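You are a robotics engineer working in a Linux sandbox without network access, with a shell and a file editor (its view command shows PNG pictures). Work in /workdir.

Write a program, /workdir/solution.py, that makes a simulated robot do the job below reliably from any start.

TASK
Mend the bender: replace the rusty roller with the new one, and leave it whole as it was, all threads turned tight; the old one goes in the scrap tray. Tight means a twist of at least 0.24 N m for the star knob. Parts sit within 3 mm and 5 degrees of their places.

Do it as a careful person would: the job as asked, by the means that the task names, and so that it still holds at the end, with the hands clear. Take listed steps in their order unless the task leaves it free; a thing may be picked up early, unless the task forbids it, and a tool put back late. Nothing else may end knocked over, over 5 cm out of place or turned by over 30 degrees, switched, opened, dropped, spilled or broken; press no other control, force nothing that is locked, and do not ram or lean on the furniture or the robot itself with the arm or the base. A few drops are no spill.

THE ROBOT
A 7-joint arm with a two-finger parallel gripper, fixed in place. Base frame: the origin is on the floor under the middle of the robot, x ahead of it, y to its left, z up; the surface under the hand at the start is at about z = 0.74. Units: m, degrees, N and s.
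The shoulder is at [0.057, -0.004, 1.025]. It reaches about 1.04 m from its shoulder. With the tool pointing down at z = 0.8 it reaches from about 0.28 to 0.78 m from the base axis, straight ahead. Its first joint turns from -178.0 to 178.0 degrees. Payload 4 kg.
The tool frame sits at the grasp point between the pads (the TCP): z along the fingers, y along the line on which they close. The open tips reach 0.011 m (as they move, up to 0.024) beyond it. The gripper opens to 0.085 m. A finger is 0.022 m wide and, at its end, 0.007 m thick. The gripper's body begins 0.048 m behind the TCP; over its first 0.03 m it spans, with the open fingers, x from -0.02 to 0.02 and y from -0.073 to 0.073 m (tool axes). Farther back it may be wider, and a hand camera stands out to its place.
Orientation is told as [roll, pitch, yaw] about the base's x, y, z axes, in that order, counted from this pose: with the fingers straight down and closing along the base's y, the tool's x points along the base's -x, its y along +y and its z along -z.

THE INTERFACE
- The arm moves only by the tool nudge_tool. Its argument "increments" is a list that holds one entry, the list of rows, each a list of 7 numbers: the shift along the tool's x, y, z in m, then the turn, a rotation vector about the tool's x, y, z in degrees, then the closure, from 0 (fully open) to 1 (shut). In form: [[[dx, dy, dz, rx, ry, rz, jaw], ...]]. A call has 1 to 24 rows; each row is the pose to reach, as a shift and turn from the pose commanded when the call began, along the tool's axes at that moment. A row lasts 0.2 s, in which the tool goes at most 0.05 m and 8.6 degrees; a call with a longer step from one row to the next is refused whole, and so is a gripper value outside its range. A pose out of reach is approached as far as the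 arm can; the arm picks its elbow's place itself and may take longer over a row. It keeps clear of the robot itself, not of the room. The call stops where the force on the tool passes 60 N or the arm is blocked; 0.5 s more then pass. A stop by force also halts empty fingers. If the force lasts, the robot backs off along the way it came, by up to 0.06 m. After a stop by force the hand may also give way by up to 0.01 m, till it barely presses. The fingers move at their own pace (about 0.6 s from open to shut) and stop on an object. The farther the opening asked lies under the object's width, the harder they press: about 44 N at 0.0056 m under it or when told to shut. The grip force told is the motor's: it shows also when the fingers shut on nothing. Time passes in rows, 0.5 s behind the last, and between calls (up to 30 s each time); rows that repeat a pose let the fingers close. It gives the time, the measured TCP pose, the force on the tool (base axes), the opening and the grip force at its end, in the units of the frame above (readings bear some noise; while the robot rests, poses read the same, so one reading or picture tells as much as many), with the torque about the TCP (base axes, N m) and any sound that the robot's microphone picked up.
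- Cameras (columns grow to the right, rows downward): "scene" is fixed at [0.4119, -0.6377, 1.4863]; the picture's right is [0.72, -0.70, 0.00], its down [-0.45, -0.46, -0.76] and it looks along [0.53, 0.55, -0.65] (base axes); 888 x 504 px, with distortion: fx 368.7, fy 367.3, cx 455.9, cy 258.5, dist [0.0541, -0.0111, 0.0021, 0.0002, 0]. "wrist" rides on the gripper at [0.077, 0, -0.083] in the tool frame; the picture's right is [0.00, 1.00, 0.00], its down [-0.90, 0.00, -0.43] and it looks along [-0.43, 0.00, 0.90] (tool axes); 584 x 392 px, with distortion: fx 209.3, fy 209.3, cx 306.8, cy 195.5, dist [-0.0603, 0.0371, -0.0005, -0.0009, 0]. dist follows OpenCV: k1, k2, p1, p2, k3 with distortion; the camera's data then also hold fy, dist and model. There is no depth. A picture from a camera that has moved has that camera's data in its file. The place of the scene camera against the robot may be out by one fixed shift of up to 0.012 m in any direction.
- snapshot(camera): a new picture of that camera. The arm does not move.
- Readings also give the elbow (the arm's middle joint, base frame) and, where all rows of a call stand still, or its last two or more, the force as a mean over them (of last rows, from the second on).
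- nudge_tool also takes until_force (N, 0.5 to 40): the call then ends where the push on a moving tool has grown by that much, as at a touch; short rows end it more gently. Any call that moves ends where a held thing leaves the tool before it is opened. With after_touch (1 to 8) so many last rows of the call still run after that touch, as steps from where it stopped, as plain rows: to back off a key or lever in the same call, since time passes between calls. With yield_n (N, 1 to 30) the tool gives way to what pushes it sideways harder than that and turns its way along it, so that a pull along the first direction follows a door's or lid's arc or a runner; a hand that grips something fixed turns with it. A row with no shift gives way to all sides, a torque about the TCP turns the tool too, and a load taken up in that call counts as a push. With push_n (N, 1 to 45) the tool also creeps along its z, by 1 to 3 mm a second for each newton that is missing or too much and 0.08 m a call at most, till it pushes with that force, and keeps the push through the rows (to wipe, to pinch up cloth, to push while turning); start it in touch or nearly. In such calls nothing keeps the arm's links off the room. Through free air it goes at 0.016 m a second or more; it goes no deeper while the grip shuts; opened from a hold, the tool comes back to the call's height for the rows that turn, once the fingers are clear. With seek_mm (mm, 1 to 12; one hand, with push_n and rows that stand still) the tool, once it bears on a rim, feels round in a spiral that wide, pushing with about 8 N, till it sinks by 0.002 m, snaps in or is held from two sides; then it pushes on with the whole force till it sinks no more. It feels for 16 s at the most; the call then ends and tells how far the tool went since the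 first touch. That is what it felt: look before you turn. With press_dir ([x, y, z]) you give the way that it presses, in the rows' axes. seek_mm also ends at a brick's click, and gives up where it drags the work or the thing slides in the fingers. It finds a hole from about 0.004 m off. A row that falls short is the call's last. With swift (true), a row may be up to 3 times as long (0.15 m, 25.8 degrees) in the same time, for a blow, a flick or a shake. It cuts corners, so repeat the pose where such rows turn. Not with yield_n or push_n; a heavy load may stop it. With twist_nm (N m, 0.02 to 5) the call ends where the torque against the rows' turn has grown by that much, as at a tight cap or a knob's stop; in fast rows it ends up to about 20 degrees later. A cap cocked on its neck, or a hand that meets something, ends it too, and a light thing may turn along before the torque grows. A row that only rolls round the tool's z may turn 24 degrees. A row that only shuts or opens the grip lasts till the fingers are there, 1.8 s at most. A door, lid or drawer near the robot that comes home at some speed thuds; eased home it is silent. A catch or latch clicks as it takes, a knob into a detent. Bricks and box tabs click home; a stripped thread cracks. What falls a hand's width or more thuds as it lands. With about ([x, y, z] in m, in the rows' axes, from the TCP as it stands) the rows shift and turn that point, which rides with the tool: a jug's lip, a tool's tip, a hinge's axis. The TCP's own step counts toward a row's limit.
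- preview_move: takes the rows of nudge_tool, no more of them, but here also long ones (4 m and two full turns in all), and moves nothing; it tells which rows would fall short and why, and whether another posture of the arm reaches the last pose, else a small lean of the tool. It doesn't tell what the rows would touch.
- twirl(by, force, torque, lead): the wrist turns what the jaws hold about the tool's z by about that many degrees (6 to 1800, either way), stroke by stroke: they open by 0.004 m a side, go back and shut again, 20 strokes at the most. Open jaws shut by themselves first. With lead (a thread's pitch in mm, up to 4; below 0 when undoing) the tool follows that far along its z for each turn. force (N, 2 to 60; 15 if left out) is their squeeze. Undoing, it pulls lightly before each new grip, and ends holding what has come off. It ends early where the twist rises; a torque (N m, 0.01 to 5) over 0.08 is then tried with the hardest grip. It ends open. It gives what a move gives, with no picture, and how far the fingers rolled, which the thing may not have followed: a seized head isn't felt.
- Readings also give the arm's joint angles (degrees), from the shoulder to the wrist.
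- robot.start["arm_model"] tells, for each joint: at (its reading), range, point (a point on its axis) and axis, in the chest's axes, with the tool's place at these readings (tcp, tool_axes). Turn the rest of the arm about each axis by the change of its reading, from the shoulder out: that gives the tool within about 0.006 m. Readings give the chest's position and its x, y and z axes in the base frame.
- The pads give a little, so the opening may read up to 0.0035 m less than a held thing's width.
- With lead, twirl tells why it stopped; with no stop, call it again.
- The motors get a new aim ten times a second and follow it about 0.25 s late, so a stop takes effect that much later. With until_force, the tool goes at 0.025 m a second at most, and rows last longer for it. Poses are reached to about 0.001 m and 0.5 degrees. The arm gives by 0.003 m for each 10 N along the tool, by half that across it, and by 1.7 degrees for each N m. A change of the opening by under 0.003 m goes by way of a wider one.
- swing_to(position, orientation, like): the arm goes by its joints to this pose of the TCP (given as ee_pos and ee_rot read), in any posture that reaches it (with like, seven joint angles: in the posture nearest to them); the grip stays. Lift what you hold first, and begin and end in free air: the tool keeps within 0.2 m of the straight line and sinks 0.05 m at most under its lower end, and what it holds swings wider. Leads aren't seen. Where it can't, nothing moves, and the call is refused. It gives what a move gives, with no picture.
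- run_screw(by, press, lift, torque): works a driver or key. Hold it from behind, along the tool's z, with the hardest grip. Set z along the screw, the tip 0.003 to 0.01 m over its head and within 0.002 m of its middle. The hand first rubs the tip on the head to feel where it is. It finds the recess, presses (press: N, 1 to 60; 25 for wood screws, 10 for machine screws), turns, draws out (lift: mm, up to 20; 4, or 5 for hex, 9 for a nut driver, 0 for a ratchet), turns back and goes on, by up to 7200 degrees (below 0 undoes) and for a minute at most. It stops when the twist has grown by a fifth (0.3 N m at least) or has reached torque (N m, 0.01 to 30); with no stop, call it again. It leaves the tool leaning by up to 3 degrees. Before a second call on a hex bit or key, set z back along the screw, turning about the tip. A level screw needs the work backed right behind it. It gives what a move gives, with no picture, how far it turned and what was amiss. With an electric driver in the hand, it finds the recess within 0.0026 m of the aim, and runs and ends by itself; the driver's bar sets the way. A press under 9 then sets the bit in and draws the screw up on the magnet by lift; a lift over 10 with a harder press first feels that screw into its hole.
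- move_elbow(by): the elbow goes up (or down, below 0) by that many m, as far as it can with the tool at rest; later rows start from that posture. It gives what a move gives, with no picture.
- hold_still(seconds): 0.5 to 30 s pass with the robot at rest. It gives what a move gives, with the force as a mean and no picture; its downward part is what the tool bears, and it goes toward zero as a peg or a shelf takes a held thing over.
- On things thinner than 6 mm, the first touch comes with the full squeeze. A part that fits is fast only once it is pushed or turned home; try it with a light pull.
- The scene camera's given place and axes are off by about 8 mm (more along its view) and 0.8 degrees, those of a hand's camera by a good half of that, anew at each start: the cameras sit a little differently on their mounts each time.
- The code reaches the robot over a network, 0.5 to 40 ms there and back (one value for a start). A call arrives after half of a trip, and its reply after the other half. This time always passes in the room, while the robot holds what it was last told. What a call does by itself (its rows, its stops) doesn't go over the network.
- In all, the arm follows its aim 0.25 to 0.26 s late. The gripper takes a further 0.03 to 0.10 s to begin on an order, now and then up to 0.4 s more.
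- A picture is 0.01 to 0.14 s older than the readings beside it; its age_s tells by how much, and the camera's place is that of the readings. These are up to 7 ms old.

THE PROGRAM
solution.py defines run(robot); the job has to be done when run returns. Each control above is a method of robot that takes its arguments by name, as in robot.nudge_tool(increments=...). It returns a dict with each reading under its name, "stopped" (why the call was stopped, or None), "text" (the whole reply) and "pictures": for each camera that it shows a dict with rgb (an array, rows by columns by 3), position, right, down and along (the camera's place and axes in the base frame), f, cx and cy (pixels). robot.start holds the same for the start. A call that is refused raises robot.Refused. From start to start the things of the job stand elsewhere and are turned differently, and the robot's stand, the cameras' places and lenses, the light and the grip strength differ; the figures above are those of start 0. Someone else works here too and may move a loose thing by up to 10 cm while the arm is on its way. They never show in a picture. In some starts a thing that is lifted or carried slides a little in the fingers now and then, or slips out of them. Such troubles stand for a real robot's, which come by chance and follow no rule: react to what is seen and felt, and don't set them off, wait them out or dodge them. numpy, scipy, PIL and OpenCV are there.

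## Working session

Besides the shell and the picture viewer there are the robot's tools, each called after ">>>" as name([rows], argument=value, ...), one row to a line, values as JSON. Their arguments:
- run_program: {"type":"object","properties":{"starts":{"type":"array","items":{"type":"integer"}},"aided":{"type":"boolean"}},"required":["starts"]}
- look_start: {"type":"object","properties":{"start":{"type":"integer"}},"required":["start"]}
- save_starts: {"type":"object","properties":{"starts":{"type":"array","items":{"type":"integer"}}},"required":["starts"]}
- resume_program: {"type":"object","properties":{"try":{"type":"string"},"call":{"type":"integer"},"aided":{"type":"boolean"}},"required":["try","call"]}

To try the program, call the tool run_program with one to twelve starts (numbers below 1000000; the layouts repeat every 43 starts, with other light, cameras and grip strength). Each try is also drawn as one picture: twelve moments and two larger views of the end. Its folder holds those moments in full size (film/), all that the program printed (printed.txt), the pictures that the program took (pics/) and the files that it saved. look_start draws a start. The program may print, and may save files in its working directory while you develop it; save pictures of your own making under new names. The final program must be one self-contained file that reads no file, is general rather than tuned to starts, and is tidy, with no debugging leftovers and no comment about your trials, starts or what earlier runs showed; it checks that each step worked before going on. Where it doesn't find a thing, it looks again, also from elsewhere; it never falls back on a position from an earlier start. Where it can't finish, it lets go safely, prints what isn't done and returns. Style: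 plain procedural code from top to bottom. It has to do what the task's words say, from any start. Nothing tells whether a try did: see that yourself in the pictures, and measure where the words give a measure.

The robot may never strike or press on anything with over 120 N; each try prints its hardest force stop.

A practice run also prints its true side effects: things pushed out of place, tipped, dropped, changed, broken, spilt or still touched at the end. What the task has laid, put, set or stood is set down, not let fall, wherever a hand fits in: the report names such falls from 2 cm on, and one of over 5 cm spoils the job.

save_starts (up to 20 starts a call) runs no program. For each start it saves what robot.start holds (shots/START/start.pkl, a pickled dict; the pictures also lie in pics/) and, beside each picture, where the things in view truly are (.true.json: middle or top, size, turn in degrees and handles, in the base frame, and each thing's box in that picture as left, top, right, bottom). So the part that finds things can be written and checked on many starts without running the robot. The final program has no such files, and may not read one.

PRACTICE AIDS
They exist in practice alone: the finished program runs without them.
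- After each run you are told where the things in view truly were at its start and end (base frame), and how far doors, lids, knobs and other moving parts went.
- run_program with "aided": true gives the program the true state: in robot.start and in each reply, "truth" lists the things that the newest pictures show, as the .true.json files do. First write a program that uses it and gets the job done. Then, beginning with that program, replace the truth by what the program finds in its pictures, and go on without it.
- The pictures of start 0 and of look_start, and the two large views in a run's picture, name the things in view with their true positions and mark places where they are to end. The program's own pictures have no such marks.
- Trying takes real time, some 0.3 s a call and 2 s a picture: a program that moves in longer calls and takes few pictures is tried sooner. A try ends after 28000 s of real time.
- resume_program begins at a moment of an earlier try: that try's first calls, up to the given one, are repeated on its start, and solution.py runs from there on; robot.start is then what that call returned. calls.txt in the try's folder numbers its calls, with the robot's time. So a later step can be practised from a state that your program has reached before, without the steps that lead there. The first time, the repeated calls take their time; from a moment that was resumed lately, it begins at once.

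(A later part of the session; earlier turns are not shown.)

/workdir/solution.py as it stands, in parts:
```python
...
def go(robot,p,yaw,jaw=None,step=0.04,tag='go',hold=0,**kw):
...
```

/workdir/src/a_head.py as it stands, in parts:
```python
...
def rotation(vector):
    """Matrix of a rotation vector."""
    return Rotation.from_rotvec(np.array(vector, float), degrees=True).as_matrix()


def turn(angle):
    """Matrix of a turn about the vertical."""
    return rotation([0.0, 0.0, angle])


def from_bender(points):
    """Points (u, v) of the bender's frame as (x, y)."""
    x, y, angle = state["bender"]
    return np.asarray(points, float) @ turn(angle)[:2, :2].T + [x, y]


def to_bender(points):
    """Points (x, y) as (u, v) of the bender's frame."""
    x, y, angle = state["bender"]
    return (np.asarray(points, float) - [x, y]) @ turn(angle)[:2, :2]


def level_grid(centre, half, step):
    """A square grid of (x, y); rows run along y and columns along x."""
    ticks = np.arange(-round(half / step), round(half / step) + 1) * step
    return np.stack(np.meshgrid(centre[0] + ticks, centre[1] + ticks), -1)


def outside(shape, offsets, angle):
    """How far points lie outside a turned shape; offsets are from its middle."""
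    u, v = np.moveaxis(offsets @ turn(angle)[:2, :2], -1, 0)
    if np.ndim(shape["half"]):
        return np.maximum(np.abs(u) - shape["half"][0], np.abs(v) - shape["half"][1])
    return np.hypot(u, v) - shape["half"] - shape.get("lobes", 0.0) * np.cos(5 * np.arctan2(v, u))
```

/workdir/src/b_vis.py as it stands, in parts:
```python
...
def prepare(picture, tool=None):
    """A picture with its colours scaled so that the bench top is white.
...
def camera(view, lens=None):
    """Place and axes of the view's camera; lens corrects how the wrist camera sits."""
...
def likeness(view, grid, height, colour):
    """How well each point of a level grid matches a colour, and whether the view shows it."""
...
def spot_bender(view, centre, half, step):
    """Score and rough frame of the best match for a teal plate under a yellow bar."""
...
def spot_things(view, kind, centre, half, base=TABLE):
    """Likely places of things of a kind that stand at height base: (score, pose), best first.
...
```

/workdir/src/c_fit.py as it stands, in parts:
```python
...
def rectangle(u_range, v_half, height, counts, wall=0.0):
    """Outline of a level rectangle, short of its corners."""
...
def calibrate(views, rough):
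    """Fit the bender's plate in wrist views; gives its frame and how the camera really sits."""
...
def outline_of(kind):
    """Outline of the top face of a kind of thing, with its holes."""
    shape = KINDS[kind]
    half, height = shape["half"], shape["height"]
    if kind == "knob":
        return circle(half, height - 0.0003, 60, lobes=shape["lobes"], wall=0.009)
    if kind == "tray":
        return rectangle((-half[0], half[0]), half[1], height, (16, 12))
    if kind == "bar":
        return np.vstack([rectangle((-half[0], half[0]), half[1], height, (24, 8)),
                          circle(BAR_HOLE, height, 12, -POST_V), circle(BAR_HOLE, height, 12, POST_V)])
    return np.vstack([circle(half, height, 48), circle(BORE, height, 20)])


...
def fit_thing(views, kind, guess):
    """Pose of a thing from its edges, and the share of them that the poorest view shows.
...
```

```bash
cd /workdir && python3 - <<'EOF'
s=open('/workdir/src/c_fit.py').read()
s=s.replace('''    if kind == "tray":
        return rectangle((-half[0], half[0]), half[1], height, (16, 12))
''','')
open('/workdir/src/c_fit.py','w').write(s)
EOF
cat > src/d_move.py <<'EOF'

# ---------------------------------------------------------------- moving the arm

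def tool_pose():
    """Measured place and axes of the tool."""
    reading = state["reading"]
    turned = Rotation.from_euler("xyz", reading["ee_rot"], degrees=True).as_matrix()
    return np.array(reading["ee_pos"], float), turned @ TOOL_DOWN


def tool_axes(yaw, lean):
    """Axes of the tool when it is turned by yaw and then leaned by a rotation vector."""
    return rotation(lean) @ turn(yaw) @ TOOL_DOWN


def between(first, second):
    """Rotation vector that takes the first axes to the second, along the first."""
    return Rotation.from_matrix(first.T @ second).as_rotvec(degrees=True)


def middle_yaw(point):
    """The yaw at which the last joint is in the middle of its range: the camera is outermost."""
    return np.degrees(np.arctan2(*(point[:2] - state["shoulder"][:2])[::-1])) - 180.0


def nearest(angle, wish, period):
    """The angle, give or take whole periods, that is nearest to the wish."""
    return angle + period * round((wish - angle) / period)


def attitude():
    """Commanded yaw and lean; the yaw counts whole turns as the last joint does."""
    position, axes = state["aim"]
    lean = np.cross(-UP, axes[:, 2])
    size = np.linalg.norm(lean)
    lean = lean * np.degrees(np.arcsin(size)) / max(size, 1e-9)
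    level = rotation(-lean) @ axes @ TOOL_DOWN
    yaw = np.degrees(np.arctan2(level[1, 0], level[0, 0]))
    return nearest(yaw, middle_yaw(position) + state["reading"]["joint angles"][6], 360), lean


def lean_to_reach(point, heading=None):
    """The least lean, towards a heading or else outwards, that brings a point in reach; or None."""
    heading = middle_yaw(point) + 180.0 if heading is None else heading
    for angle in range(0, 41):
        lean = -angle * turn(heading)[:, 1]
        wrist = point + state["hand length"] * rotation(lean) @ UP
        if np.linalg.norm(wrist - state["shoulder"]) < 0.955 * state["arm length"]:
            return lean
    return None


def jaw_for(opening):
    """Closure that gives this opening."""
    return max(0.0, 1.0 - opening / FULL_OPENING)


def nudge(rows, **options):
    """Run rows (shift, turn, closure) and keep track of the commanded pose; True if not stopped."""
    rows = np.array(rows, float)
    position, axes = state["aim"]
    state["reading"] = state["robot"].nudge_tool(increments=[rows.tolist()], **options)
    state["jaw"] = rows[-1, 6]
    stopped, shift = state["reading"]["stopped"], axes @ rows[-1, :3]
    if not stopped and "push_n" not in options:
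        state["aim"] = (position + shift, axes @ rotation(rows[-1, 3:6]))
    elif "until_force" in options and shift.any():
        done = (tool_pose()[0] - position) @ shift / (shift @ shift)
        state["aim"] = (position + done * shift, axes @ rotation(done * rows[-1, 3:6]))
    else:
        state["aim"] = tool_pose()
    return not stopped


def set_jaw(jaw, rest=0):
    """Open or shut the fingers where the hand is."""
    nudge([[0.0] * 6 + [jaw]] * (1 + rest))


def glide(point, yaw=None, lean=None, step=0.04, rest=0, **options):
    """Go in a straight line; True if nothing stopped the hand."""
    while True:
        position, axes = state["aim"]
        yaw_now, lean_now = attitude()
        way = np.array(point, float) - position
        by_yaw = 0.0 if yaw is None else yaw - yaw_now
        by_lean = np.zeros(3) if lean is None else lean - lean_now
        count = int(max(np.linalg.norm(way) / step, np.hypot(by_yaw, np.linalg.norm(by_lean)) / 8)) + 1
        rows = [[*axes.T @ way * f, *between(axes, tool_axes(yaw_now + f * by_yaw, lean_now + f * by_lean)),
                 state["jaw"]] for f in np.arange(1, min(count, 20) + 1) / count]
        if count <= 20:
            return nudge(rows + rows[-1:] * rest, **options)
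        if not nudge(rows, **options):
            return False


def move(point, yaw=None, lean=None, rest=3):
    """Go through free air and make sure that the hand arrived; False if it was stopped."""
    yaw = attitude()[0] if yaw is None else yaw
    lean = attitude()[1] if lean is None else lean
    for attempt in range(4):
        if not glide(point, yaw, lean, 0.03 if state["held"] else 0.04, rest):
            return False
        (position, axes), (aimed, aimed_axes) = tool_pose(), state["aim"]
        error = between(aimed_axes, axes)
        if np.linalg.norm(position - aimed) < (0.003 if rest else 0.008) and np.abs(error).max() < 2.0:
            if rest:
                state["aim"] = (aimed + 0.4 * (position - aimed), aimed_axes @ rotation(0.4 * error))
            return True
        if attempt:
            state["reading"] = state["robot"].move_elbow(by=0.3)
        state["aim"], rest = tool_pose(), max(rest, 2)
    raise RuntimeError("the arm does not reach where it has to go")


def safe_height(start, end):
    """Height of the TCP at which the hand clears the bender on its way between two places."""
    way = to_bender(np.linspace(start[:2], end[:2], 40))
    if (np.linalg.norm(way - CRANK_HANDLE, axis=1).min() < 0.115
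            or np.linalg.norm(way - CRANK_HUB, axis=1).min() < 0.055):
        return OVER_CRANK
    return CARRY


def travel(point, yaw=None, lean=None):
    """Go up, across and down to a point; False if the hand was stopped."""
    here = state["aim"][0]
    height = safe_height(here, point) if np.linalg.norm((point - here)[:2]) > 0.01 else 0.0
    stops = [[*p[:2], height] for p in (here, point) if p[2] < height - 0.004]
    for stop in np.array(stops):
        over_goal = np.linalg.norm((stop - point)[:2]) < 1e-6
        stop_lean = lean if over_goal and lean is not None else attitude()[1]
        needed = lean_to_reach(stop)
        if needed is not None and np.linalg.norm(needed) > np.linalg.norm(stop_lean):
            stop_lean = needed
        if not move(stop, yaw if over_goal else None, stop_lean, rest=0):
            return False
    return move(point, yaw, lean)


def lower(point, force=4.0, step=0.005):
    """Go straight on with care; True if the hand got there without touching anything."""
    return glide(point, step=step, until_force=force)


def relax():
    """Give way till the hand no longer presses on what it holds or touches."""
    for _ in range(4):
        set_jaw(state["jaw"], rest=2)
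        force = np.array(state["reading"].get("mean force", state["reading"]["force"]))
        if np.abs(force).max() < 2.5:
            break
        nudge([[*state["aim"][1].T @ (force * [0.00015, 0.00015, 0.0003]), 0.0, 0.0, 0.0, state["jaw"]]])
    state["aim"] = tool_pose()


def snapshot():
    """A view from the wrist camera."""
    set_jaw(state["jaw"])
    return prepare(state["robot"].snapshot(camera="wrist")["pictures"]["wrist"], tool_pose())


def look_down(spot, height=None, yaw=None):
    """A view from the wrist camera, placed over a spot with the TCP at a height; None if stopped."""
    if yaw is None:
        far = lean_to_reach(np.array([*spot[:2], height or CARRY]))
        yaw = middle_yaw(spot) if far is None or far.any() else work_yaw(spot)
    lean = np.zeros(3)
    for _ in range(4):
        point = np.array([*spot[:2], 0.0]) - tool_axes(yaw, lean) @ CAMERA_PLACE
        point[2] = max(height or CARRY, safe_height(point, point))
        while lean_to_reach(point) is None:
            point[:2] += 0.05 * (state["shoulder"] - point)[:2]
        lean = lean_to_reach(point)
    return snapshot() if travel(point, yaw, lean) else None


def work_yaw(point):
    """The yaw at which the fingers close across the bar, if the last joint allows it there."""
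    middle = middle_yaw(point)
    return float(np.clip(nearest(state["bender"][2] - 90.0, middle, 360), middle - 140, middle + 140))

EOF
cat > src/e_find.py <<'EOF'

# ---------------------------------------------------------------- finding things

def begin(robot):
    """Take the arm's measures, and bring its elbow up and its wrist to the middle of its range."""
    model = robot.start["arm_model"]
    joints = np.array(model["point"])
    state.clear()
    parts.clear()
    state.update({"robot": robot, "reading": robot.start, "jaw": 0.0, "held": None, "lens": np.zeros(6),
                  "shoulder": robot.start["chest position"] + joints[1] @ robot.start["chest axes"],
                  "arm length": np.linalg.norm(np.diff(joints[[1, 3, 5]], axis=0), axis=1).sum(),
                  "hand length": np.linalg.norm(joints[5] - model["tcp"])})
    state["aim"] = tool_pose()
    point = np.array([*tool_pose()[0][:2], TABLE + 0.4])
    move(point, rest=0)
    heading = middle_yaw(point) + 180.0
    state["reading"] = robot.swing_to(position=point.tolist(), orientation=[0.0, 0.0, nearest(heading + 180, 0, 360)],
                                      like=[heading, 15.0, 0.0, 75.0, 0.0, 90.0, 0.0])
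    state["aim"] = tool_pose()


def rough_benders():
    """Rough frames of what looks like the bender, from one lookout after another."""
    robot = state["robot"]
    for heading in (None, 0, -50, 50, -100, 100):
        if heading is not None:
            point = turn(heading) @ [0.5, 0.0, TABLE + 0.38]
            move(point, middle_yaw(point), np.zeros(3))
        for view in (prepare(robot.snapshot(camera="scene")["pictures"]["scene"]), snapshot()):
            score, frame = spot_bender(view, (0.0, 0.0), 0.95, 0.006)
            if score > 0.2:
                yield frame


def survey_bender():
    """Find the bender and measure it and the wrist camera from several sides; gives the views."""
    lookouts = [(-0.04, 0.0, 0.29, -270), (0.04, 0.05, 0.25, -270), (0.05, 0.14, 0.29, -180),
                (0.05, -0.12, 0.29, -180), (0.04, 0.04, 0.25, -90), (-0.09, 0.04, 0.25, -90),
                (-0.01, 0.0, 0.17, -90)]
    for state["bender"] in rough_benders():
        views = []
        for u, v, height, yaw in lookouts:
            spot = from_bender([u, v])
            yaw = nearest(state["bender"][2] + yaw, middle_yaw(spot), 360)
            views.append(look_down(spot, TABLE + height + (0.0 if views else 0.04), yaw))
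            if len(views) == 1:
                score, frame = spot_bender(views[0], spot, 0.3, 0.004)
                if score < 0.25:
                    break
                state["bender"] = frame
        else:
            frame, lens, shares = calibrate(views, state["bender"])
            if np.median(shares) > 0.55 and shares.min() > 0.3:
                state["bender"], state["lens"] = frame, lens
                return views
        move(np.array([*state["aim"][0][:2], TABLE + 0.33]), rest=0)
    raise RuntimeError("the bender was not found")


def seat_of(name):
    """Pose of a part in its place in the bender."""
    part = parts[name]
    return np.array([*from_bender([0.0, part["post"]]), KINDS[part["kind"]]["seat"],
                     state["bender"][2], 0.0, 0.0])


def take_stock(views):
    """List the parts: which post the rusty roller is on, and where the loose things seem to be."""
    rust = [sum(likeness(view, level_grid(from_bender([0.0, v]), 0.03, 0.002), TABLE + 0.04, "rust")[0].sum()
                for view in views) for v in (-POST_V, POST_V)]
    if max(rust) < 2 * min(rust) + 20:
        raise RuntimeError("it is not clear which roller is the rusty one")
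    post = POST_V if rust[1] > rust[0] else -POST_V
    for name, kind, v in (("first knob", "knob", post), ("second knob", "knob", -post), ("bar", "bar", 0.0),
                          ("collar", "collar", post), ("rusty roller", "rusty", post)):
        parts[name] = {"kind": kind, "post": v, "mounted": True}
        parts[name]["pose"] = seat_of(name)
    for name, kind in (("new roller", "roller"), ("tray", "tray")):
        parts[name] = {"kind": kind, "post": post, "mounted": False, "pose": None}
        found = [(score, pose) for view in views[:4]
                 for score, pose in spot_things(view, kind, view["tool"][0], 0.5)
                 if score > 0.7 and not taken(name, pose)]
        if found:
            parts[name]["pose"] = max(found, key=lambda each: each[0])[1]


def taken(name, pose):
    """Whether what was spotted there belongs to the bender, or is another part of the same kind."""
    u, v = to_bender(pose[:2])
    kind = parts[name]["kind"]
    if kind != "bar" and min(np.hypot(u, abs(v) - POST_V), np.hypot(*([u, v] - CRANK_HUB))) < 0.03:
        return True
    return any(other != name and part["kind"] == kind and np.linalg.norm(part["pose"][:2] - pose[:2]) < 0.02
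               for other, part in parts.items())


def ground(spot):
    """Height of what a loose part would lie on there."""
    u, v = to_bender(spot[:2])
    if PLATE_U[0] < u < PLATE_U[1] and abs(v) < PLATE_V:
        return PLATE_TOP
    return TABLE + 0.004 if in_tray(spot, 0.0) else TABLE


def in_tray(spot, margin):
    """Whether a spot lies this far inside the tray."""
    tray = parts["tray"]["pose"]
    return tray is not None and outside(KINDS["tray"], spot[:2] - tray[:2], tray[3]) < -margin


def search_views(spot):
    """Wide views of the bench: first around a spot, then farther and farther from it."""
    spots = from_bender([(-0.1, v) for v in (-0.45, -0.2, 0.05, 0.3, 0.55)] + [(0.1, 0.3), (0.05, 0.05)])
    spots = sorted(spots, key=lambda each: np.linalg.norm(each - spot))
    for each in [spot + 0.05 * turn(state["bender"][2])[:2, 1]] + spots:
        view = look_down(each, OVER_CRANK + 0.02)
        if view is not None:
            yield view


def examine(name, guess, at_base=False):
    """Look straight down on where a part is thought to be; its pose and the view, or None."""
    kind = parts[name]["kind"]
    view = look_down(guess[:2])
    if view is None:
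        return None
    base = guess[2] if at_base else ground(guess)
    for _, pose in spot_things(view, kind, guess, 0.01 if at_base else 0.06, base)[:3]:
        if at_base or not taken(name, pose):
            pose[2] = base if at_base else ground(pose)
            pose, share = fit_thing([view], kind, pose)
            if share > 0.55:
                return pose, view
    return None


def locate(name):
    """Find a loose part, where it was last or else anywhere on the bench; gives the view from over it."""
    part = parts[name]
    last = part["pose"]
    found = None if last is None else examine(name, last)
    tried = []
    for view in () if found else search_views(from_bender([-0.1, 0.1]) if last is None else last[:2]):
        for score, guess in spot_things(view, part["kind"], view["tool"][0], 0.4):
            new = all(np.linalg.norm(guess[:2] - each[:2]) > 0.02 for each in tried)
            if not found and new and score > 0.55 and not taken(name, guess):
                tried.append(guess)
                found = examine(name, guess)
        if found:
            break
    if not found:
        raise RuntimeError(f"the {name} was not found")
    part["pose"] = found[0]
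    return found[1]

EOF
cat > src/f_task.py <<'EOF'

# ---------------------------------------------------------------- taking hold and setting down

def column(centre, radius, top):
    """Points (x, y, top) around a round obstacle."""
    a = np.linspace(0, 2 * np.pi, 16, endpoint=False)
    return np.column_stack([centre[0] + radius * np.cos(a), centre[1] + radius * np.sin(a), np.full(16, top)])


def obstacles(name):
    """Points (x, y, top) on the bender and on all loose things but the named one."""
    points = [column(from_bender(CRANK_HUB), 0.028, TABLE + 0.055),
              column(from_bender(CRANK_HANDLE), 0.014, TABLE + 0.195)]
    points += [column(spot, 0.014, TABLE + 0.125) for spot in from_bender(np.linspace(CRANK_HUB, CRANK_HANDLE, 8))]
    for v in (-POST_V, POST_V):
        if not (parts[name]["mounted"] and parts[name]["post"] in (v, 0.0)):
            points += [column(from_bender([0.0, v]), 0.026, TABLE + 0.055),
                       column(from_bender([0.0, v]), 0.018, TABLE + 0.1)]
    plate = rectangle(PLATE_U, PLATE_V, PLATE_TOP + 0.002, (30, 24))
    points.append(np.column_stack([from_bender(plate[:, :2]), plate[:, 2]]))
    for other, part in parts.items():
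        if other != name and part["pose"] is not None and not part["mounted"]:
            shape, pose = KINDS[part["kind"]], part["pose"]
            grid = level_grid(pose[:2], 0.1, 0.004)
            edge = grid[np.abs(outside(shape, grid - pose[:2], pose[3])) < 0.002]
            points.append(np.column_stack([edge, np.full(len(edge), pose[2] + shape["height"])]))
    return np.vstack(points)


def clearance(points, position, axes, opening):
    """Least distance between the open hand and the obstacles."""
    x, y, z = ((points - position) @ axes).T
    fingers = [(-0.011, 0.011, opening / 2 + 0.009, -0.024), (-0.018, 0.018, opening / 2 + 0.028, 0.018)]
    return min(np.linalg.norm(np.maximum([np.maximum(near - x, x - far), np.abs(y) - half, height + z], 0),
                              axis=0).min() for near, far, half, height in fingers + HAND)


def plan_grip(name, pose, wish=None):
    """Place of the TCP, yaw and lean to hold a part in this pose, in reach and clear of other things."""
    kind = parts[name]["kind"]
    shape, middle = KINDS[kind], middle_yaw(pose)
    wish = work_yaw(pose) if wish is None else wish
    first, period = {"knob": (pose[3], 36), "bar": (pose[3] - 90, 180)}.get(kind, (wish, 10))
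    points, best = obstacles(name), (np.inf, None)
    for yaw in nearest(first, middle, period) + period * np.arange(-16, 17):
        level = tool_axes(yaw, np.zeros(3))
        bite = np.array([*pose[:2], pose[2] + shape["grip"] - 0.012]) - (kind == "bar") * BAR_GRIP * level[:, 0]
        outwards = yaw + 180.0 * (abs(yaw - middle) < 90)
        lean = lean_to_reach(np.array([*bite[:2], max(bite[2] + 0.1, CARRY)]), outwards)
        if abs(yaw - middle) < 155 and lean is not None:
            axes = tool_axes(yaw, lean)
            point = bite - 0.012 * axes[:, 2]
            room = clearance(points, point, axes, shape["opening"])
            cost = 100 * max(0.008 - room, 0.0) / 0.008 + 2 * np.linalg.norm(lean) + abs(yaw - wish) / 30
            if cost < best[0]:
                best = (cost, (point, yaw, lean))
    if best[1] is None:
        raise RuntimeError(f"the {name} is out of reach")
    return best[1]


def holds(name):
    """Whether the fingers are shut on the part; if they have lost it, note where."""
    if state["reading"]["stopped"]:
        set_jaw(state["jaw"], rest=1)
    if abs(state["reading"]["width"] - KINDS[parts[name]["kind"]]["width"]) < 0.0045:
        return True
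    if state["held"]:
        position, axes = tool_pose()
        parts[name]["pose"][:2] = (position + axes @ state["held"]["place"])[:2]
        state["held"] = None
    return False


def close_on(name):
    """Shut the fingers on a part, and note how it sits in them."""
    set_jaw(1.0)
    if not holds(name):
        return False
    position, axes = tool_pose()
    place = axes.T @ (parts[name]["pose"][:3] - position) * [1.0, 0.0, 1.0]
    state["held"] = {"name": name, "place": place, "up": axes.T @ UP * [1.0, 0.0, 1.0]}
    return True


def let_go(name):
    """Open the fingers a little and rise clear."""
    set_jaw(jaw_for(KINDS[parts[name]["kind"]]["opening"]))
    state["held"] = None
    position = state["aim"][0]
    for _ in range(3):
        if position[2] > CARRY or glide([*position[:2], CARRY], step=0.015):
            break


def lift(name):
    """Lift the part in the hand to the height of carrying; True if it came along."""
    position = state["aim"][0]
    if parts[name]["mounted"]:
        clear = position + UP * (STUD_TOP + 0.012 - (position + state["aim"][1] @ state["held"]["place"])[2])
        for _ in range(3):
            if lower(clear, force=15.0) or not holds(name):
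                break
            relax()
        else:
            return False
    return holds(name) and (move(np.array([*position[:2], CARRY])) or True) and holds(name)


def pick_loose(name):
    """Find a loose part and shut the fingers on it."""
    part = parts[name]
    shape = KINDS[part["kind"]]
    state["jaw"] = jaw_for(shape["opening"])
    above = locate(name)
    point, yaw, lean = plan_grip(name, part["pose"])
    if not travel(point + 0.065 * UP, yaw, lean):
        return False
    pose, share = fit_thing([above, snapshot()], part["kind"], part["pose"])
    if share < 0.5:
        return False
    pose[2] = ground(pose) if abs(pose[2] - ground(pose)) < 0.004 else pose[2]
    part["pose"] = pose
    point, yaw, lean = plan_grip(name, pose, yaw)
    return move(point + 0.035 * UP, yaw, lean, rest=2) and lower(point) and close_on(name)


def pick_mounted(name):
    """Shut the fingers on a part that sits on its post."""
    part = parts[name]
    state["jaw"] = jaw_for(KINDS[part["kind"]]["opening"])
    point, yaw, lean = plan_grip(name, part["pose"])
    return travel(np.array([*point[:2], CARRY]), yaw, lean) and lower(point) and close_on(name)


def still_mounted(name):
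    """After a part has left the fingers near its post: whether it has dropped back on it."""
    part = parts[name]
    guess = seat_of(name) + (part["kind"] == "knob") * KNOB_LEAD_IN * np.eye(6)[2]
    found = examine(name, guess, at_base=True)
    part["mounted"] = found is not None
    if found:
        part["pose"] = np.array([*guess[:3], found[0][3] if part["kind"] == "knob" else guess[3], 0.0, 0.0])
    return part["mounted"]


def bring(name, deliver):
    """Take a part up and deliver it; whenever it slips or does not go, find it and begin again."""
    part = parts[name]
    for _ in range(8):
        gripped = state["held"] or (pick_mounted(name) if part["mounted"] else pick_loose(name))
        if gripped and lift(name):
            part["mounted"] = False
            if deliver(name) or (state["held"] and park(name) and deliver is park):
                return
        elif state["held"]:
            lower(state["aim"][0] - 0.1 * UP)
        let_go(name)
        if part["mounted"] or abs(to_bender(part["pose"][:2]) - [0.0, part["post"]]).max() < 0.02:
            still_mounted(name)
    raise RuntimeError(f"the {name} could not be moved to its place")


def carrying_pose(spot, height, yaw):
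    """Place of the TCP and lean that stand the held part upright at a spot."""
    up = state["held"]["up"]
    lean = np.degrees(np.arctan2(up[0], -up[2])) * turn(yaw)[:, 1]
    return np.array([*spot[:2], height]) - tool_axes(yaw, lean) @ state["held"]["place"], lean


def set_down(name, point, yaw, lean):
    """Carry the held part over a point and lower it till it stands; True if it does so there."""
    if not (travel(np.array([*point[:2], CARRY]), yaw, lean) and holds(name)):
        return holds(name) and False
    if lower(point + 0.012 * UP):
        lower(point - 0.008 * UP, force=3.0, step=0.002)
    if not holds(name):
        return False
    position, axes = tool_pose()
    if not state["reading"]["stopped"] and position[2] < point[2] - 0.007 or position[2] > point[2] + 0.016:
        move(np.array([*point[:2], CARRY]))
        return holds(name) and False
    pose = parts[name]["pose"]
    pose[:2] = (position + axes @ state["held"]["place"])[:2]
    pose[2:] = [ground(pose), yaw + 90.0 * (parts[name]["kind"] == "bar"), 0.0, 0.0]
    let_go(name)
    return True


def free_spot(name, blocked):
    """The spot in front of the bender, with room around it, that is nearest to the part's post."""
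    part = parts[name]
    wish = {"knob": (-0.12, 2.6 * part["post"]), "bar": (-0.13, 0.0)}.get(part["kind"], (-0.2, part["post"]))
    spots = np.array([(u, v) for u in np.arange(-0.21, -0.105, 0.01) for v in np.arange(-0.3, 0.31, 0.01)])
    points = to_bender(np.vstack([obstacles(name)[:, :2], *blocked]))
    room = outside(KINDS[part["kind"]], points[None] - spots[:, None], 0.0).min(1)
    cost = np.linalg.norm(spots - wish, axis=1) + 20 * np.maximum(0.045 - room, 0.0)
    return from_bender(spots[cost.argmin()])


def park(name):
    """Stand the held part on a free spot of the bench."""
    shape, blocked = KINDS[parts[name]["kind"]], []
    for _ in range(5):
        spot = free_spot(name, blocked)
        yaw = work_yaw(spot)
        point, lean = carrying_pose(from_bender(to_bender(spot) + [0.1, 0.02]), TABLE, yaw)
        point[:2] = from_bender(to_bender(spot) + [0.1, -0.055])
        if not (travel(np.array([*point[:2], CARRY]), yaw, lean) and holds(name)):
            return holds(name) and False
        grid = level_grid(spot, 0.14, 0.003)
        things = cv2.erode(likeness(snapshot(), grid, TABLE + 0.005, "any")[0], np.ones((3, 3))) > 0.7
        things &= to_bender(grid)[..., 0] < to_bender(spot)[0] + 0.05
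        if not (things & (outside(shape, grid - spot, state["bender"][2]) < 0.025)).any():
            point, lean = carrying_pose(spot, TABLE, yaw)
            if set_down(name, point, yaw, lean):
                return True
            if not state["held"]:
                return False
            blocked.append(spot[None])
        blocked.append(grid[things])
    raise RuntimeError(f"there is no free place to put the {name} down")


def find_tray(name):
    """Look for the tray while the rusty roller is in the hand; False if that has slipped out."""
    tray = parts["tray"]
    last = from_bender([0.0, -0.3]) if tray["pose"] is None else tray["pose"][:2]
    front = from_bender(to_bender(last) + [-0.1, 0.03])
    yaw = work_yaw(front)
    for view in [look_down(front, CARRY + 0.02, yaw), None]:
        for view in [view] if view is not None else search_views(front):
            if not holds(name):
                return False
            found = spot_things(view, "tray", view["tool"][0], 0.45)
            if found and found[0][0] > 0.7:
                tray["pose"] = found[0][1]
                return True
    raise RuntimeError("the scrap tray was not found")


def scrap(name):
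    """Stand the held part in the scrap tray, and see that it is there."""
    if not find_tray(name):
        return False
    spot = parts["tray"]["pose"][:2]
    lean = lean_to_reach(np.array([*spot, CARRY]))
    if lean is None:
        raise RuntimeError("the scrap tray is out of reach")
    yaw = work_yaw(spot)
    point = np.array([*spot, ground(spot) + 0.026 * np.sin(np.radians(np.linalg.norm(lean)))])
    if not set_down(name, point - tool_axes(yaw, lean) @ state["held"]["place"], yaw, lean):
        return False
    view = look_down(spot, CARRY + 0.05)
    trays = spot_things(view, "tray", spot, 0.15)
    if trays:
        parts["tray"]["pose"] = trays[0][1]
    return any(in_tray(pose, 0.015) for _, pose in spot_things(view, "rusty", spot, 0.1, ground(spot)))


# ---------------------------------------------------------------- on the posts

def slide_on(name):
    """Lower the held part over its post till it rests; True if it is down and let go."""
    part = parts[name]
    kind, seat = part["kind"], seat_of(name)
    if abs(state["held"]["up"][0]) > 0.15:
        return False
    seat[2] += KNOB_LEAD_IN * (kind == "knob")
    part["mounted"] = True
    yaw = plan_grip(name, seat)[1]
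    part["mounted"] = False
    point, lean = carrying_pose(seat, seat[2], yaw)
    over = point + UP * (STUD_TOP + 0.012 - seat[2])
    if not (travel(np.array([*point[:2], CARRY]), yaw, lean) and holds(name)):
        return holds(name) and False
    snapshot()
    move(over)
    seeks = 0
    while holds(name):
        before = tool_pose()[0][2]
        lower(state["aim"][0] * [1, 1, 0] + UP * (point[2] - 0.004), force=5.0, step=0.003)
        height = tool_pose()[0][2]
        if not holds(name):
            break
        if height < point[2] + 0.004:
            relax()
            part["pose"], part["mounted"] = seat + np.eye(6)[3] * (kind == "knob") * (yaw - seat[3]), True
            let_go(name)
            return True
        if height > before - 0.002:
            if seeks == 3:
                relax()
                lower(state["aim"][0] * [1, 1, 0] + UP * over[2], force=15.0)
                move(np.array([*point[:2], CARRY]))
                return holds(name) and False
            seeks += 1
            nudge([[0.0] * 6 + [1.0]] * 3, push_n=9.0, seek_mm=4.0)
            relax()
    return False


def is_home(name):
    """Whether two views show a part at its seat in the bender."""
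    seat, kind = seat_of(name), parts[name]["kind"]
    along = turn(seat[3])[:2, 1]
    views = [look_down(seat[:2] + k * along) for k in (0.06, -0.01)]
    found = spot_things(views[1], kind, seat, 0.01, seat[2])
    guess = np.array([*seat[:3], found[0][1][3] if found and kind == "knob" else seat[3], 0.0, 0.0])
    pose, share = fit_thing(views, kind, guess)
    parts[name]["pose"][3] = pose[3]
    return share > 0.4 and np.linalg.norm(pose[:3] - seat[:3]) < 0.003


def mount(name):
    """Put the held part in its place in the bender."""
    if not slide_on(name):
        return False
    is_home(name)
    return True


def rolls(by, start=0.0, rise=0.0, jaw=1.0):
    """Rows that roll the tool in steps of 24 degrees; above 0 is clockwise from above."""
    return [[0.0, 0.0, -rise, 0.0, 0.0, start + 24.0 * k * np.sign(by), jaw] for k in range(1, abs(by) // 24 + 1)]


def straddle(name, yaw_wish):
    """Bring the open fingers down around a knob on its stud, two of its lobes facing them."""
    pose = parts[name]["pose"]
    state["jaw"] = jaw_for(KINDS["knob"]["opening"])
    point = pose[:3] + KINDS["knob"]["grip"] * UP
    yaw = nearest(pose[3], middle_yaw(pose) + yaw_wish, 36)
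    if not (travel(np.array([*pose[:2], CARRY]), yaw, np.zeros(3)) and lower(point)):
        raise RuntimeError(f"something is in the way at the {name}")


def unscrew(name):
    """Turn a knob off its stud, stroke by stroke; it ends in the hand."""
    is_home(name)
    straddle(name, -108)
    wide, rise = state["jaw"], PITCH * 216 / 360
    for _ in range(20):
        if not close_on(name):
            raise RuntimeError(f"the fingers did not get hold of the {name}")
        nudge(rolls(-216))
        nudge([[0.0, 0.0, -rise, 0.0, 0.0, 0.0, 1.0]])
        height = tool_pose()[0][2]
        parts[name]["pose"][2] = height - KINDS["knob"]["grip"]
        nudge([[0.0, 0.0, -0.005, 0.0, 0.0, 0.0, 1.0]] * 3)
        if tool_pose()[0][2] > height + 0.003 and state["reading"]["force"][2] > -3.0 and holds(name):
            return
        state["held"] = None
        back = [0.0, 0.0, state["aim"][0][2] - min(height, state["aim"][0][2] - 0.005), 0.0, 0.0, 0.0]
        nudge([back + [1.0], back + [wide]] + rolls(216, rise=-back[2], jaw=wide))
    raise RuntimeError(f"the {name} does not come off")


def screw_down(name):
    """Turn a knob that sits on its stud till it meets the bar; True if the twist rose."""
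    straddle(name, 108)
    wide, start = state["jaw"], state["aim"]
    lowest = KINDS["knob"]["seat"] + KINDS["knob"]["grip"] - 0.0005
    for _ in range(18):
        set_jaw(1.0)
        if not holds(name):
            return False
        sink = min(PITCH * 216 / 360, max(state["aim"][0][2] - lowest, 0.0))
        nudge([[0.0, 0.0, sink, 0.0, 0.0, 0.0, 1.0]])
        if not nudge(rolls(216), twist_nm=0.15):
            return True
        nudge([[0.0] * 6 + [wide]] + rolls(-216, jaw=wide))
    return False


def tighten(name):
    """Turn a knob on slowly till it takes the twist that makes it tight."""
    wide = jaw_for(KINDS["knob"]["opening"])
    for _ in range(6):
        set_jaw(wide)
        yaw = attitude()[0]
        glide(np.array([*seat_of(name)[:2], state["aim"][0][2]]), nearest(yaw, middle_yaw(state["aim"][0]), 72),
              np.zeros(3), rest=2)
        free = state["reading"]["torque"][2]
        set_jaw(1.0)
        for _ in range(30):
            twist = state["reading"]["torque"][2] - free
            if twist > TIGHT and holds(name):
                set_jaw(wide)
                return True
            angle = 2.0 if twist > 0.12 else 5.0
            nudge([[0.0] * 5 + [angle, 1.0]] * 2)
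    return False


def fasten(name):
    """Put a knob on its stud and screw it tight."""
    bring(name, slide_on)
    tight = screw_down(name) and tighten(name)
    let_go(name)
    is_home(name)
    if not tight:
        raise RuntimeError(f"the {name} is not tight")


# ---------------------------------------------------------------- the job

def run(robot):
    """Take the bender apart as far as its rusty roller, and build it up again with the new one."""
    try:
        begin(robot)
        take_stock(survey_bender())
        for knob in ("first knob", "second knob"):
            unscrew(knob)
            bring(knob, park)
        bring("bar", park)
        bring("collar", park)
        bring("rusty roller", scrap)
        for name in ("new roller", "collar", "bar"):
            bring(name, mount)
        for knob in ("first knob", "second knob"):
            fasten(knob)
        state["jaw"] = 0.0
        travel(np.array([*from_bender([-0.15, 0.0]), OVER_CRANK]))
        print("The bender is mended.")
    except (RuntimeError, robot.Refused) as trouble:
        print("Not finished:", trouble)
EOF
cat > src/z_dev.py <<'EOF'


# ======== development wrapper
import pickle, sys, traceback, time
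DEV = {"depth": 0, "n": 0, "t": 0.0, "calls": 0, "truth": []}
def log(*a):
    with open("log.txt", "a") as f:
        print(f"{DEV['t']:.0f}", " " * DEV["depth"], *a, file=f)
def short(x):
    if isinstance(x, np.ndarray): return str(np.round(x, 4).tolist()) if x.size < 10 else "arr"
    if isinstance(x, dict): return "view" if "image" in x else "dict"
    if isinstance(x, (list, tuple)): return "[" + ",".join(short(y) for y in x[:6]) + "]"
    if isinstance(x, float): return f"{x:.4g}"
    return getattr(x, "__name__", str(x))
def traced(fn, quiet):
    def inner(*a, **k):
        if not quiet: log(">", fn.__name__, *[short(x) for x in a])
        DEV["depth"] += 1
        try: r = fn(*a, **k)
        finally: DEV["depth"] -= 1
        log("<", fn.__name__, *([short(x) for x in a if isinstance(x, str)]), "=", short(r))
        return r
    inner.__name__ = fn.__name__
    return inner
for _n in ("survey_bender take_stock examine locate pick_loose pick_mounted still_mounted bring set_down park find_tray scrap slide_on is_home "
           "unscrew screw_down tighten fasten lift let_go relax mount right_up turn_over check_grip").split():
    if _n in globals(): globals()[_n] = traced(globals()[_n], False)
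for _n in "spot_bender calibrate spot_things fit_thing fit_held plan_grip free_spot close_on".split():
    if _n in globals(): globals()[_n] = traced(globals()[_n], True)
class Spy:
    def __init__(self, robot):
        self.robot, self.start, self.Refused = robot, robot.start, robot.Refused
    def __getattr__(self, name):
        def call(**k):
            r = getattr(self.robot, name)(**k)
            DEV["calls"] += 1
            if name == "snapshot":
                DEV["n"] += 1
                f, who = sys._getframe(1), []
                while f:
                    if f.f_code.co_name not in ("inner", "snapshot", "look_down", "run", "<listcomp>", "bring") and f.f_code.co_name in globals(): who.append(f.f_code.co_name)
                    f = f.f_back
                tag = f"p{DEV['n']:03d}_{who[0] if who else ''}"
                pic = dict(r["pictures"][k["camera"]]); rgb = pic.pop("rgb")
                cv2.imwrite(tag + ".png", rgb[..., ::-1])
                rd = state["reading"]
                pickle.dump(dict(pic=pic, ee_pos=rd["ee_pos"], ee_rot=rd["ee_rot"], width=rd["width"], truth=r.get("truth"), camera=k["camera"],
                                 state={q: state.get(q) for q in ("lens", "bender", "held")}, parts=parts, who=who), open(tag + ".pkl", "wb"))
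                log("PIC", tag, [(t["name"], t["centre"], t["yaw"], t["tilt"]) for t in r.get("truth") or [] if "centre" in t and (t["tilt"] or
                    state.get("held") and np.linalg.norm(np.array(t["centre"]) - rd["ee_pos"]) < 0.045) and "leaf" not in t["name"]] or "")
            elif "ee_pos" in r:
                DEV["t"] = r["time_s"]
                known = {"joints allow a turn about the tool's z of", "stopped", "text", "time_s", "ee_pos", "ee_rot", "force", "mean force", "torque", "width",
                         "grasp_force", "joint angles", "elbow", "chest position", "chest axes", "truth", "pictures", "arm_model"}
                ex = {q: v for q, v in r.items() if q not in known and not q.startswith("stopped")}
                opt = {q: v for q, v in k.items() if q != "increments"}
                log(f".{DEV['calls']}", len(k["increments"][0]) if "increments" in k else name, opt or "", r["ee_pos"], r["ee_rot"], "F", r.get("mean force", r["force"]),
                    "Tz", r["torque"][2], "w", r["width"], "j", [round(x) for x in r["joint angles"]][2::4],
                    (r["stopped"] or "").replace("the force on the tool changed by as much as was asked; the commanded pose now lies on the row's line", "TOUCH")[:150], ex or "")
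            return r
        return call
real_run = run
def run(robot):
    try:
        real_run(Spy(robot))
    except Exception:
        log(traceback.format_exc()); print(traceback.format_exc()[-600:])
EOF
cat > mk.sh <<'EOF'
#!/bin/sh
cd /workdir
if [ "$1" = final ]; then cat src/[a-y]_*.py > solution.py; else cat src/[a-z]_*.py > solution.py; fi
python3 -c "import solution" && wc -l solution.py
EOF
chmod +x mk.sh; ./mk.sh; python3 -m pyflakes solution.py 2>/dev/null | head
```

```text
1174 solution.py
```

>>> run_program(starts=[44,46,55,61], aided=true)

```text
start 44: the program ran to its end; ended at 19 s after 8 calls; force stops 0; side effects: none; picture: runs/016_start44/film.png
truly, at the start (base frame, m): roller middle [0.638, 0.083, 0.776], turned -90.0 degrees; brass collar middle [0.638, 0.083, 0.799], turned -90.0 degrees; roller middle [0.44, 0.086, 0.756], turned 116.0 degrees; brass collar middle [0.638, -0.033, 0.799], turned -90.0 degrees; bridge bar middle [0.638, 0.025, 0.811], turned -90.0 degrees; star knob middle [0.638, 0.083, 0.827], turned -90.0 degrees; star knob middle [0.638, -0.033, 0.827], turned -90.0 degrees; rusty roller middle [0.638, -0.033, 0.776], turned -90.0 degrees; scrap tray top [0.648, -0.305, 0.744], turned -90.0 degrees; scrap tray middle [0.648, -0.305, 0.757], turned -90.0 degrees
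truly, at the end (base frame, m): roller middle [0.638, 0.083, 0.776], turned -90.0 degrees; brass collar middle [0.638, 0.083, 0.799], turned -90.0 degrees; roller middle [0.44, 0.086, 0.756], turned 116.0 degrees; brass collar middle [0.638, -0.033, 0.799], turned -90.0 degrees; bridge bar middle [0.638, 0.025, 0.811], turned -90.0 degrees; star knob middle [0.638, 0.083, 0.827], turned -90.0 degrees; star knob middle [0.638, -0.033, 0.827], turned -90.0 degrees; rusty roller middle [0.638, -0.033, 0.776], turned -90.0 degrees; scrap tray top [0.648, -0.305, 0.744], turned -90.0 degrees; bender crank middle [0.719, 0.054, 0.823], turned to 0.0 degrees (shut 0.0, open 360.0)
truly, parts that move: bender crank turns from 0 (shut) to 360 (open) degrees: 0 at the start, 0 to 0 on the way, 0 at the end
n
    return snapshot() if travel(point, yaw, lean) else None
           ~~~~~~~~^^
  File "solution.py", line 502, in snapshot
    return prepare(state["robot"].snapshot(camera="wrist")["pictures"]["wrist"], tool_pose())
                   ~~~~~~~~~~~~~~~~~~~~~~~^^^^^^^^^^^^^^^^
  File "solution.py", line 1156, in call
    log("PIC", tag, [(t["name"], t["centre"], t["yaw"], t["tilt"]) for t in r.get("truth") or [] if "centre" in t and (t["tilt"] or
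                                                                                                                       ~^^^^^^^^
KeyError: 'tilt'

start 46: the program ran to its end; ended at 20 s after 8 calls; force stops 0; side effects: none; picture: runs/016_start46/film.png
truly, at the start (base frame, m): roller middle [0.638, 0.133, 0.776], turned -90.0 degrees; brass collar middle [0.638, 0.133, 0.799], turned -90.0 degrees; roller middle [0.628, 0.269, 0.756], turned 177.0 degrees; brass collar middle [0.638, 0.017, 0.799], turned -90.0 degrees; bridge bar middle [0.638, 0.075, 0.811], turned -90.0 degrees; star knob middle [0.638, 0.133, 0.827], turned -90.0 degrees; star knob middle [0.638, 0.017, 0.827], turned -90.0 degrees; rusty roller middle [0.638, 0.017, 0.776], turned -90.0 degrees; scrap tray top [0.648, -0.255, 0.744], turned -90.0 degrees
truly, at the end (base frame, m): roller middle [0.638, 0.133, 0.776], turned -90.0 degrees; brass collar middle [0.638, 0.133, 0.799], turned -90.0 degrees; roller middle [0.628, 0.269, 0.756], turned 177.0 degrees; brass collar middle [0.638, 0.017, 0.799], turned -90.0 degrees; bridge bar middle [0.638, 0.075, 0.811], turned -90.0 degrees; star knob middle [0.638, 0.133, 0.827], turned -90.0 degrees; star knob middle [0.638, 0.017, 0.827], turned -90.0 degrees; rusty roller middle [0.638, 0.017, 0.776], turned -90.0 degrees; scrap tray top [0.648, -0.255, 0.744], turned -90.0 degrees; bender crank middle [0.719, 0.104, 0.823], turned to 0.0 degrees (shut 0.0, open 360.0)
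truly, parts that move: bender crank turns from 0 (shut) to 360 (open) degrees: 0 at the start, 0 to 0 on the way, 0 at the end
n
    return snapshot() if travel(point, yaw, lean) else None
           ~~~~~~~~^^
  File "solution.py", line 502, in snapshot
    return prepare(state["robot"].snapshot(camera="wrist")["pictures"]["wrist"], tool_pose())
                   ~~~~~~~~~~~~~~~~~~~~~~~^^^^^^^^^^^^^^^^
  File "solution.py", line 1156, in call
    log("PIC", tag, [(t["name"], t["centre"], t["yaw"], t["tilt"]) for t in r.get("truth") or [] if "centre" in t and (t["tilt"] or
                                                                                                                       ~^^^^^^^^
KeyError: 'tilt'

start 55: the program ran to its end; ended at 19 s after 8 calls; force stops 0; side effects: none; picture: runs/016_start55/film.png
truly, at the start (base frame, m): roller middle [0.638, -0.017, 0.776], turned -90.0 degrees; brass collar middle [0.638, -0.017, 0.799], turned -90.0 degrees; roller middle [0.461, -0.064, 0.756], turned 57.0 degrees; brass collar middle [0.638, -0.133, 0.799], turned -90.0 degrees; bridge bar middle [0.638, -0.075, 0.811], turned -90.0 degrees; star knob middle [0.638, -0.017, 0.827], turned -90.0 degrees; star knob middle [0.638, -0.133, 0.827], turned -90.0 degrees; rusty roller middle [0.638, -0.133, 0.776], turned -90.0 degrees; scrap tray top [0.648, -0.405, 0.744], turned -90.0 degrees
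truly, at the end (base frame, m): roller middle [0.638, -0.017, 0.776], turned -90.0 degrees; brass collar middle [0.638, -0.017, 0.799], turned -90.0 degrees; roller middle [0.461, -0.064, 0.756], turned 57.0 degrees; bridge bar middle [0.638, -0.075, 0.811], turned -90.0 degrees; star knob middle [0.638, -0.017, 0.827], turned -90.0 degrees; star knob middle [0.638, -0.133, 0.827], turned -90.0 degrees; rusty roller middle [0.638, -0.133, 0.776], turned -90.0 degrees; scrap tray top [0.648, -0.405, 0.744], turned -90.0 degrees; bender crank middle [0.719, -0.046, 0.823], turned to 0.0 degrees (shut 0.0, open 360.0)
truly, parts that move: bender crank turns from 0 (shut) to 360 (open) degrees: 0 at the start, 0 to 0 on the way, 0 at the end
n
    return snapshot() if travel(point, yaw, lean) else None
           ~~~~~~~~^^
  File "solution.py", line 502, in snapshot
    return prepare(state["robot"].snapshot(camera="wrist")["pictures"]["wrist"], tool_pose())
                   ~~~~~~~~~~~~~~~~~~~~~~~^^^^^^^^^^^^^^^^
  File "solution.py", line 1156, in call
    log("PIC", tag, [(t["name"], t["centre"], t["yaw"], t["tilt"]) for t in r.get("truth") or [] if "centre" in t and (t["tilt"] or
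                                                                                                                       ~^^^^^^^^
KeyError: 'tilt'

start 61: the program ran to its end; ended at 9 s after 3 calls; force stops 0; side effects: none; picture: runs/016_start61/film.png
truly, at the start (base frame, m): roller middle [0.688, 0.133, 0.776], turned -90.0 degrees; brass collar middle [0.688, 0.133, 0.799], turned -90.0 degrees; roller middle [0.737, 0.397, 0.756], turned -110.0 degrees; brass collar middle [0.688, 0.017, 0.799], turned -90.0 degrees; bridge bar middle [0.688, 0.075, 0.811], turned -90.0 degrees; star knob middle [0.688, 0.133, 0.827], turned -90.0 degrees; star knob middle [0.688, 0.017, 0.827], turned -90.0 degrees; rusty roller middle [0.688, 0.017, 0.776], turned -90.0 degrees; scrap tray top [0.698, -0.255, 0.744], turned -90.0 degrees; bender crank middle [0.769, 0.104, 0.823], turned to 0.0 degrees (shut 0.0, open 360.0)
truly, at the end (base frame, m): roller middle [0.688, 0.133, 0.776], turned -90.0 degrees; brass collar middle [0.688, 0.133, 0.799], turned -90.0 degrees; roller middle [0.737, 0.397, 0.756], turned -110.0 degrees; brass collar middle [0.688, 0.017, 0.799], turned -90.0 degrees; bridge bar middle [0.688, 0.075, 0.811], turned -90.0 degrees; star knob middle [0.688, 0.133, 0.827], turned -90.0 degrees; star knob middle [0.688, 0.017, 0.827], turned -90.0 degrees; rusty roller middle [0.688, 0.017, 0.776], turned -90.0 degrees; scrap tray top [0.698, -0.255, 0.744], turned -90.0 degrees; bender crank middle [0.769, 0.104, 0.823], turned to 0.0 degrees (shut 0.0, open 360.0)
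truly, parts that move: bender crank turns from 0 (shut) to 360 (open) degrees: 0 at the start, 0 to 0 on the way, 0 at the end
 for state["bender"] in rough_benders():
                           ~~~~~~~~~~~~~^^
  File "solution.py", line 554, in rough_benders
    for view in (prepare(robot.snapshot(camera="scene")["pictures"]["scene"]), snapshot()):
                         ~~~~~~~~~~~~~~^^^^^^^^^^^^^^^^
  File "solution.py", line 1156, in call
    log("PIC", tag, [(t["name"], t["centre"], t["yaw"], t["tilt"]) for t in r.get("truth") or [] if "centre" in t and (t["tilt"] or
                                                                                                                       ~^^^^^^^^
KeyError: 'tilt'
```

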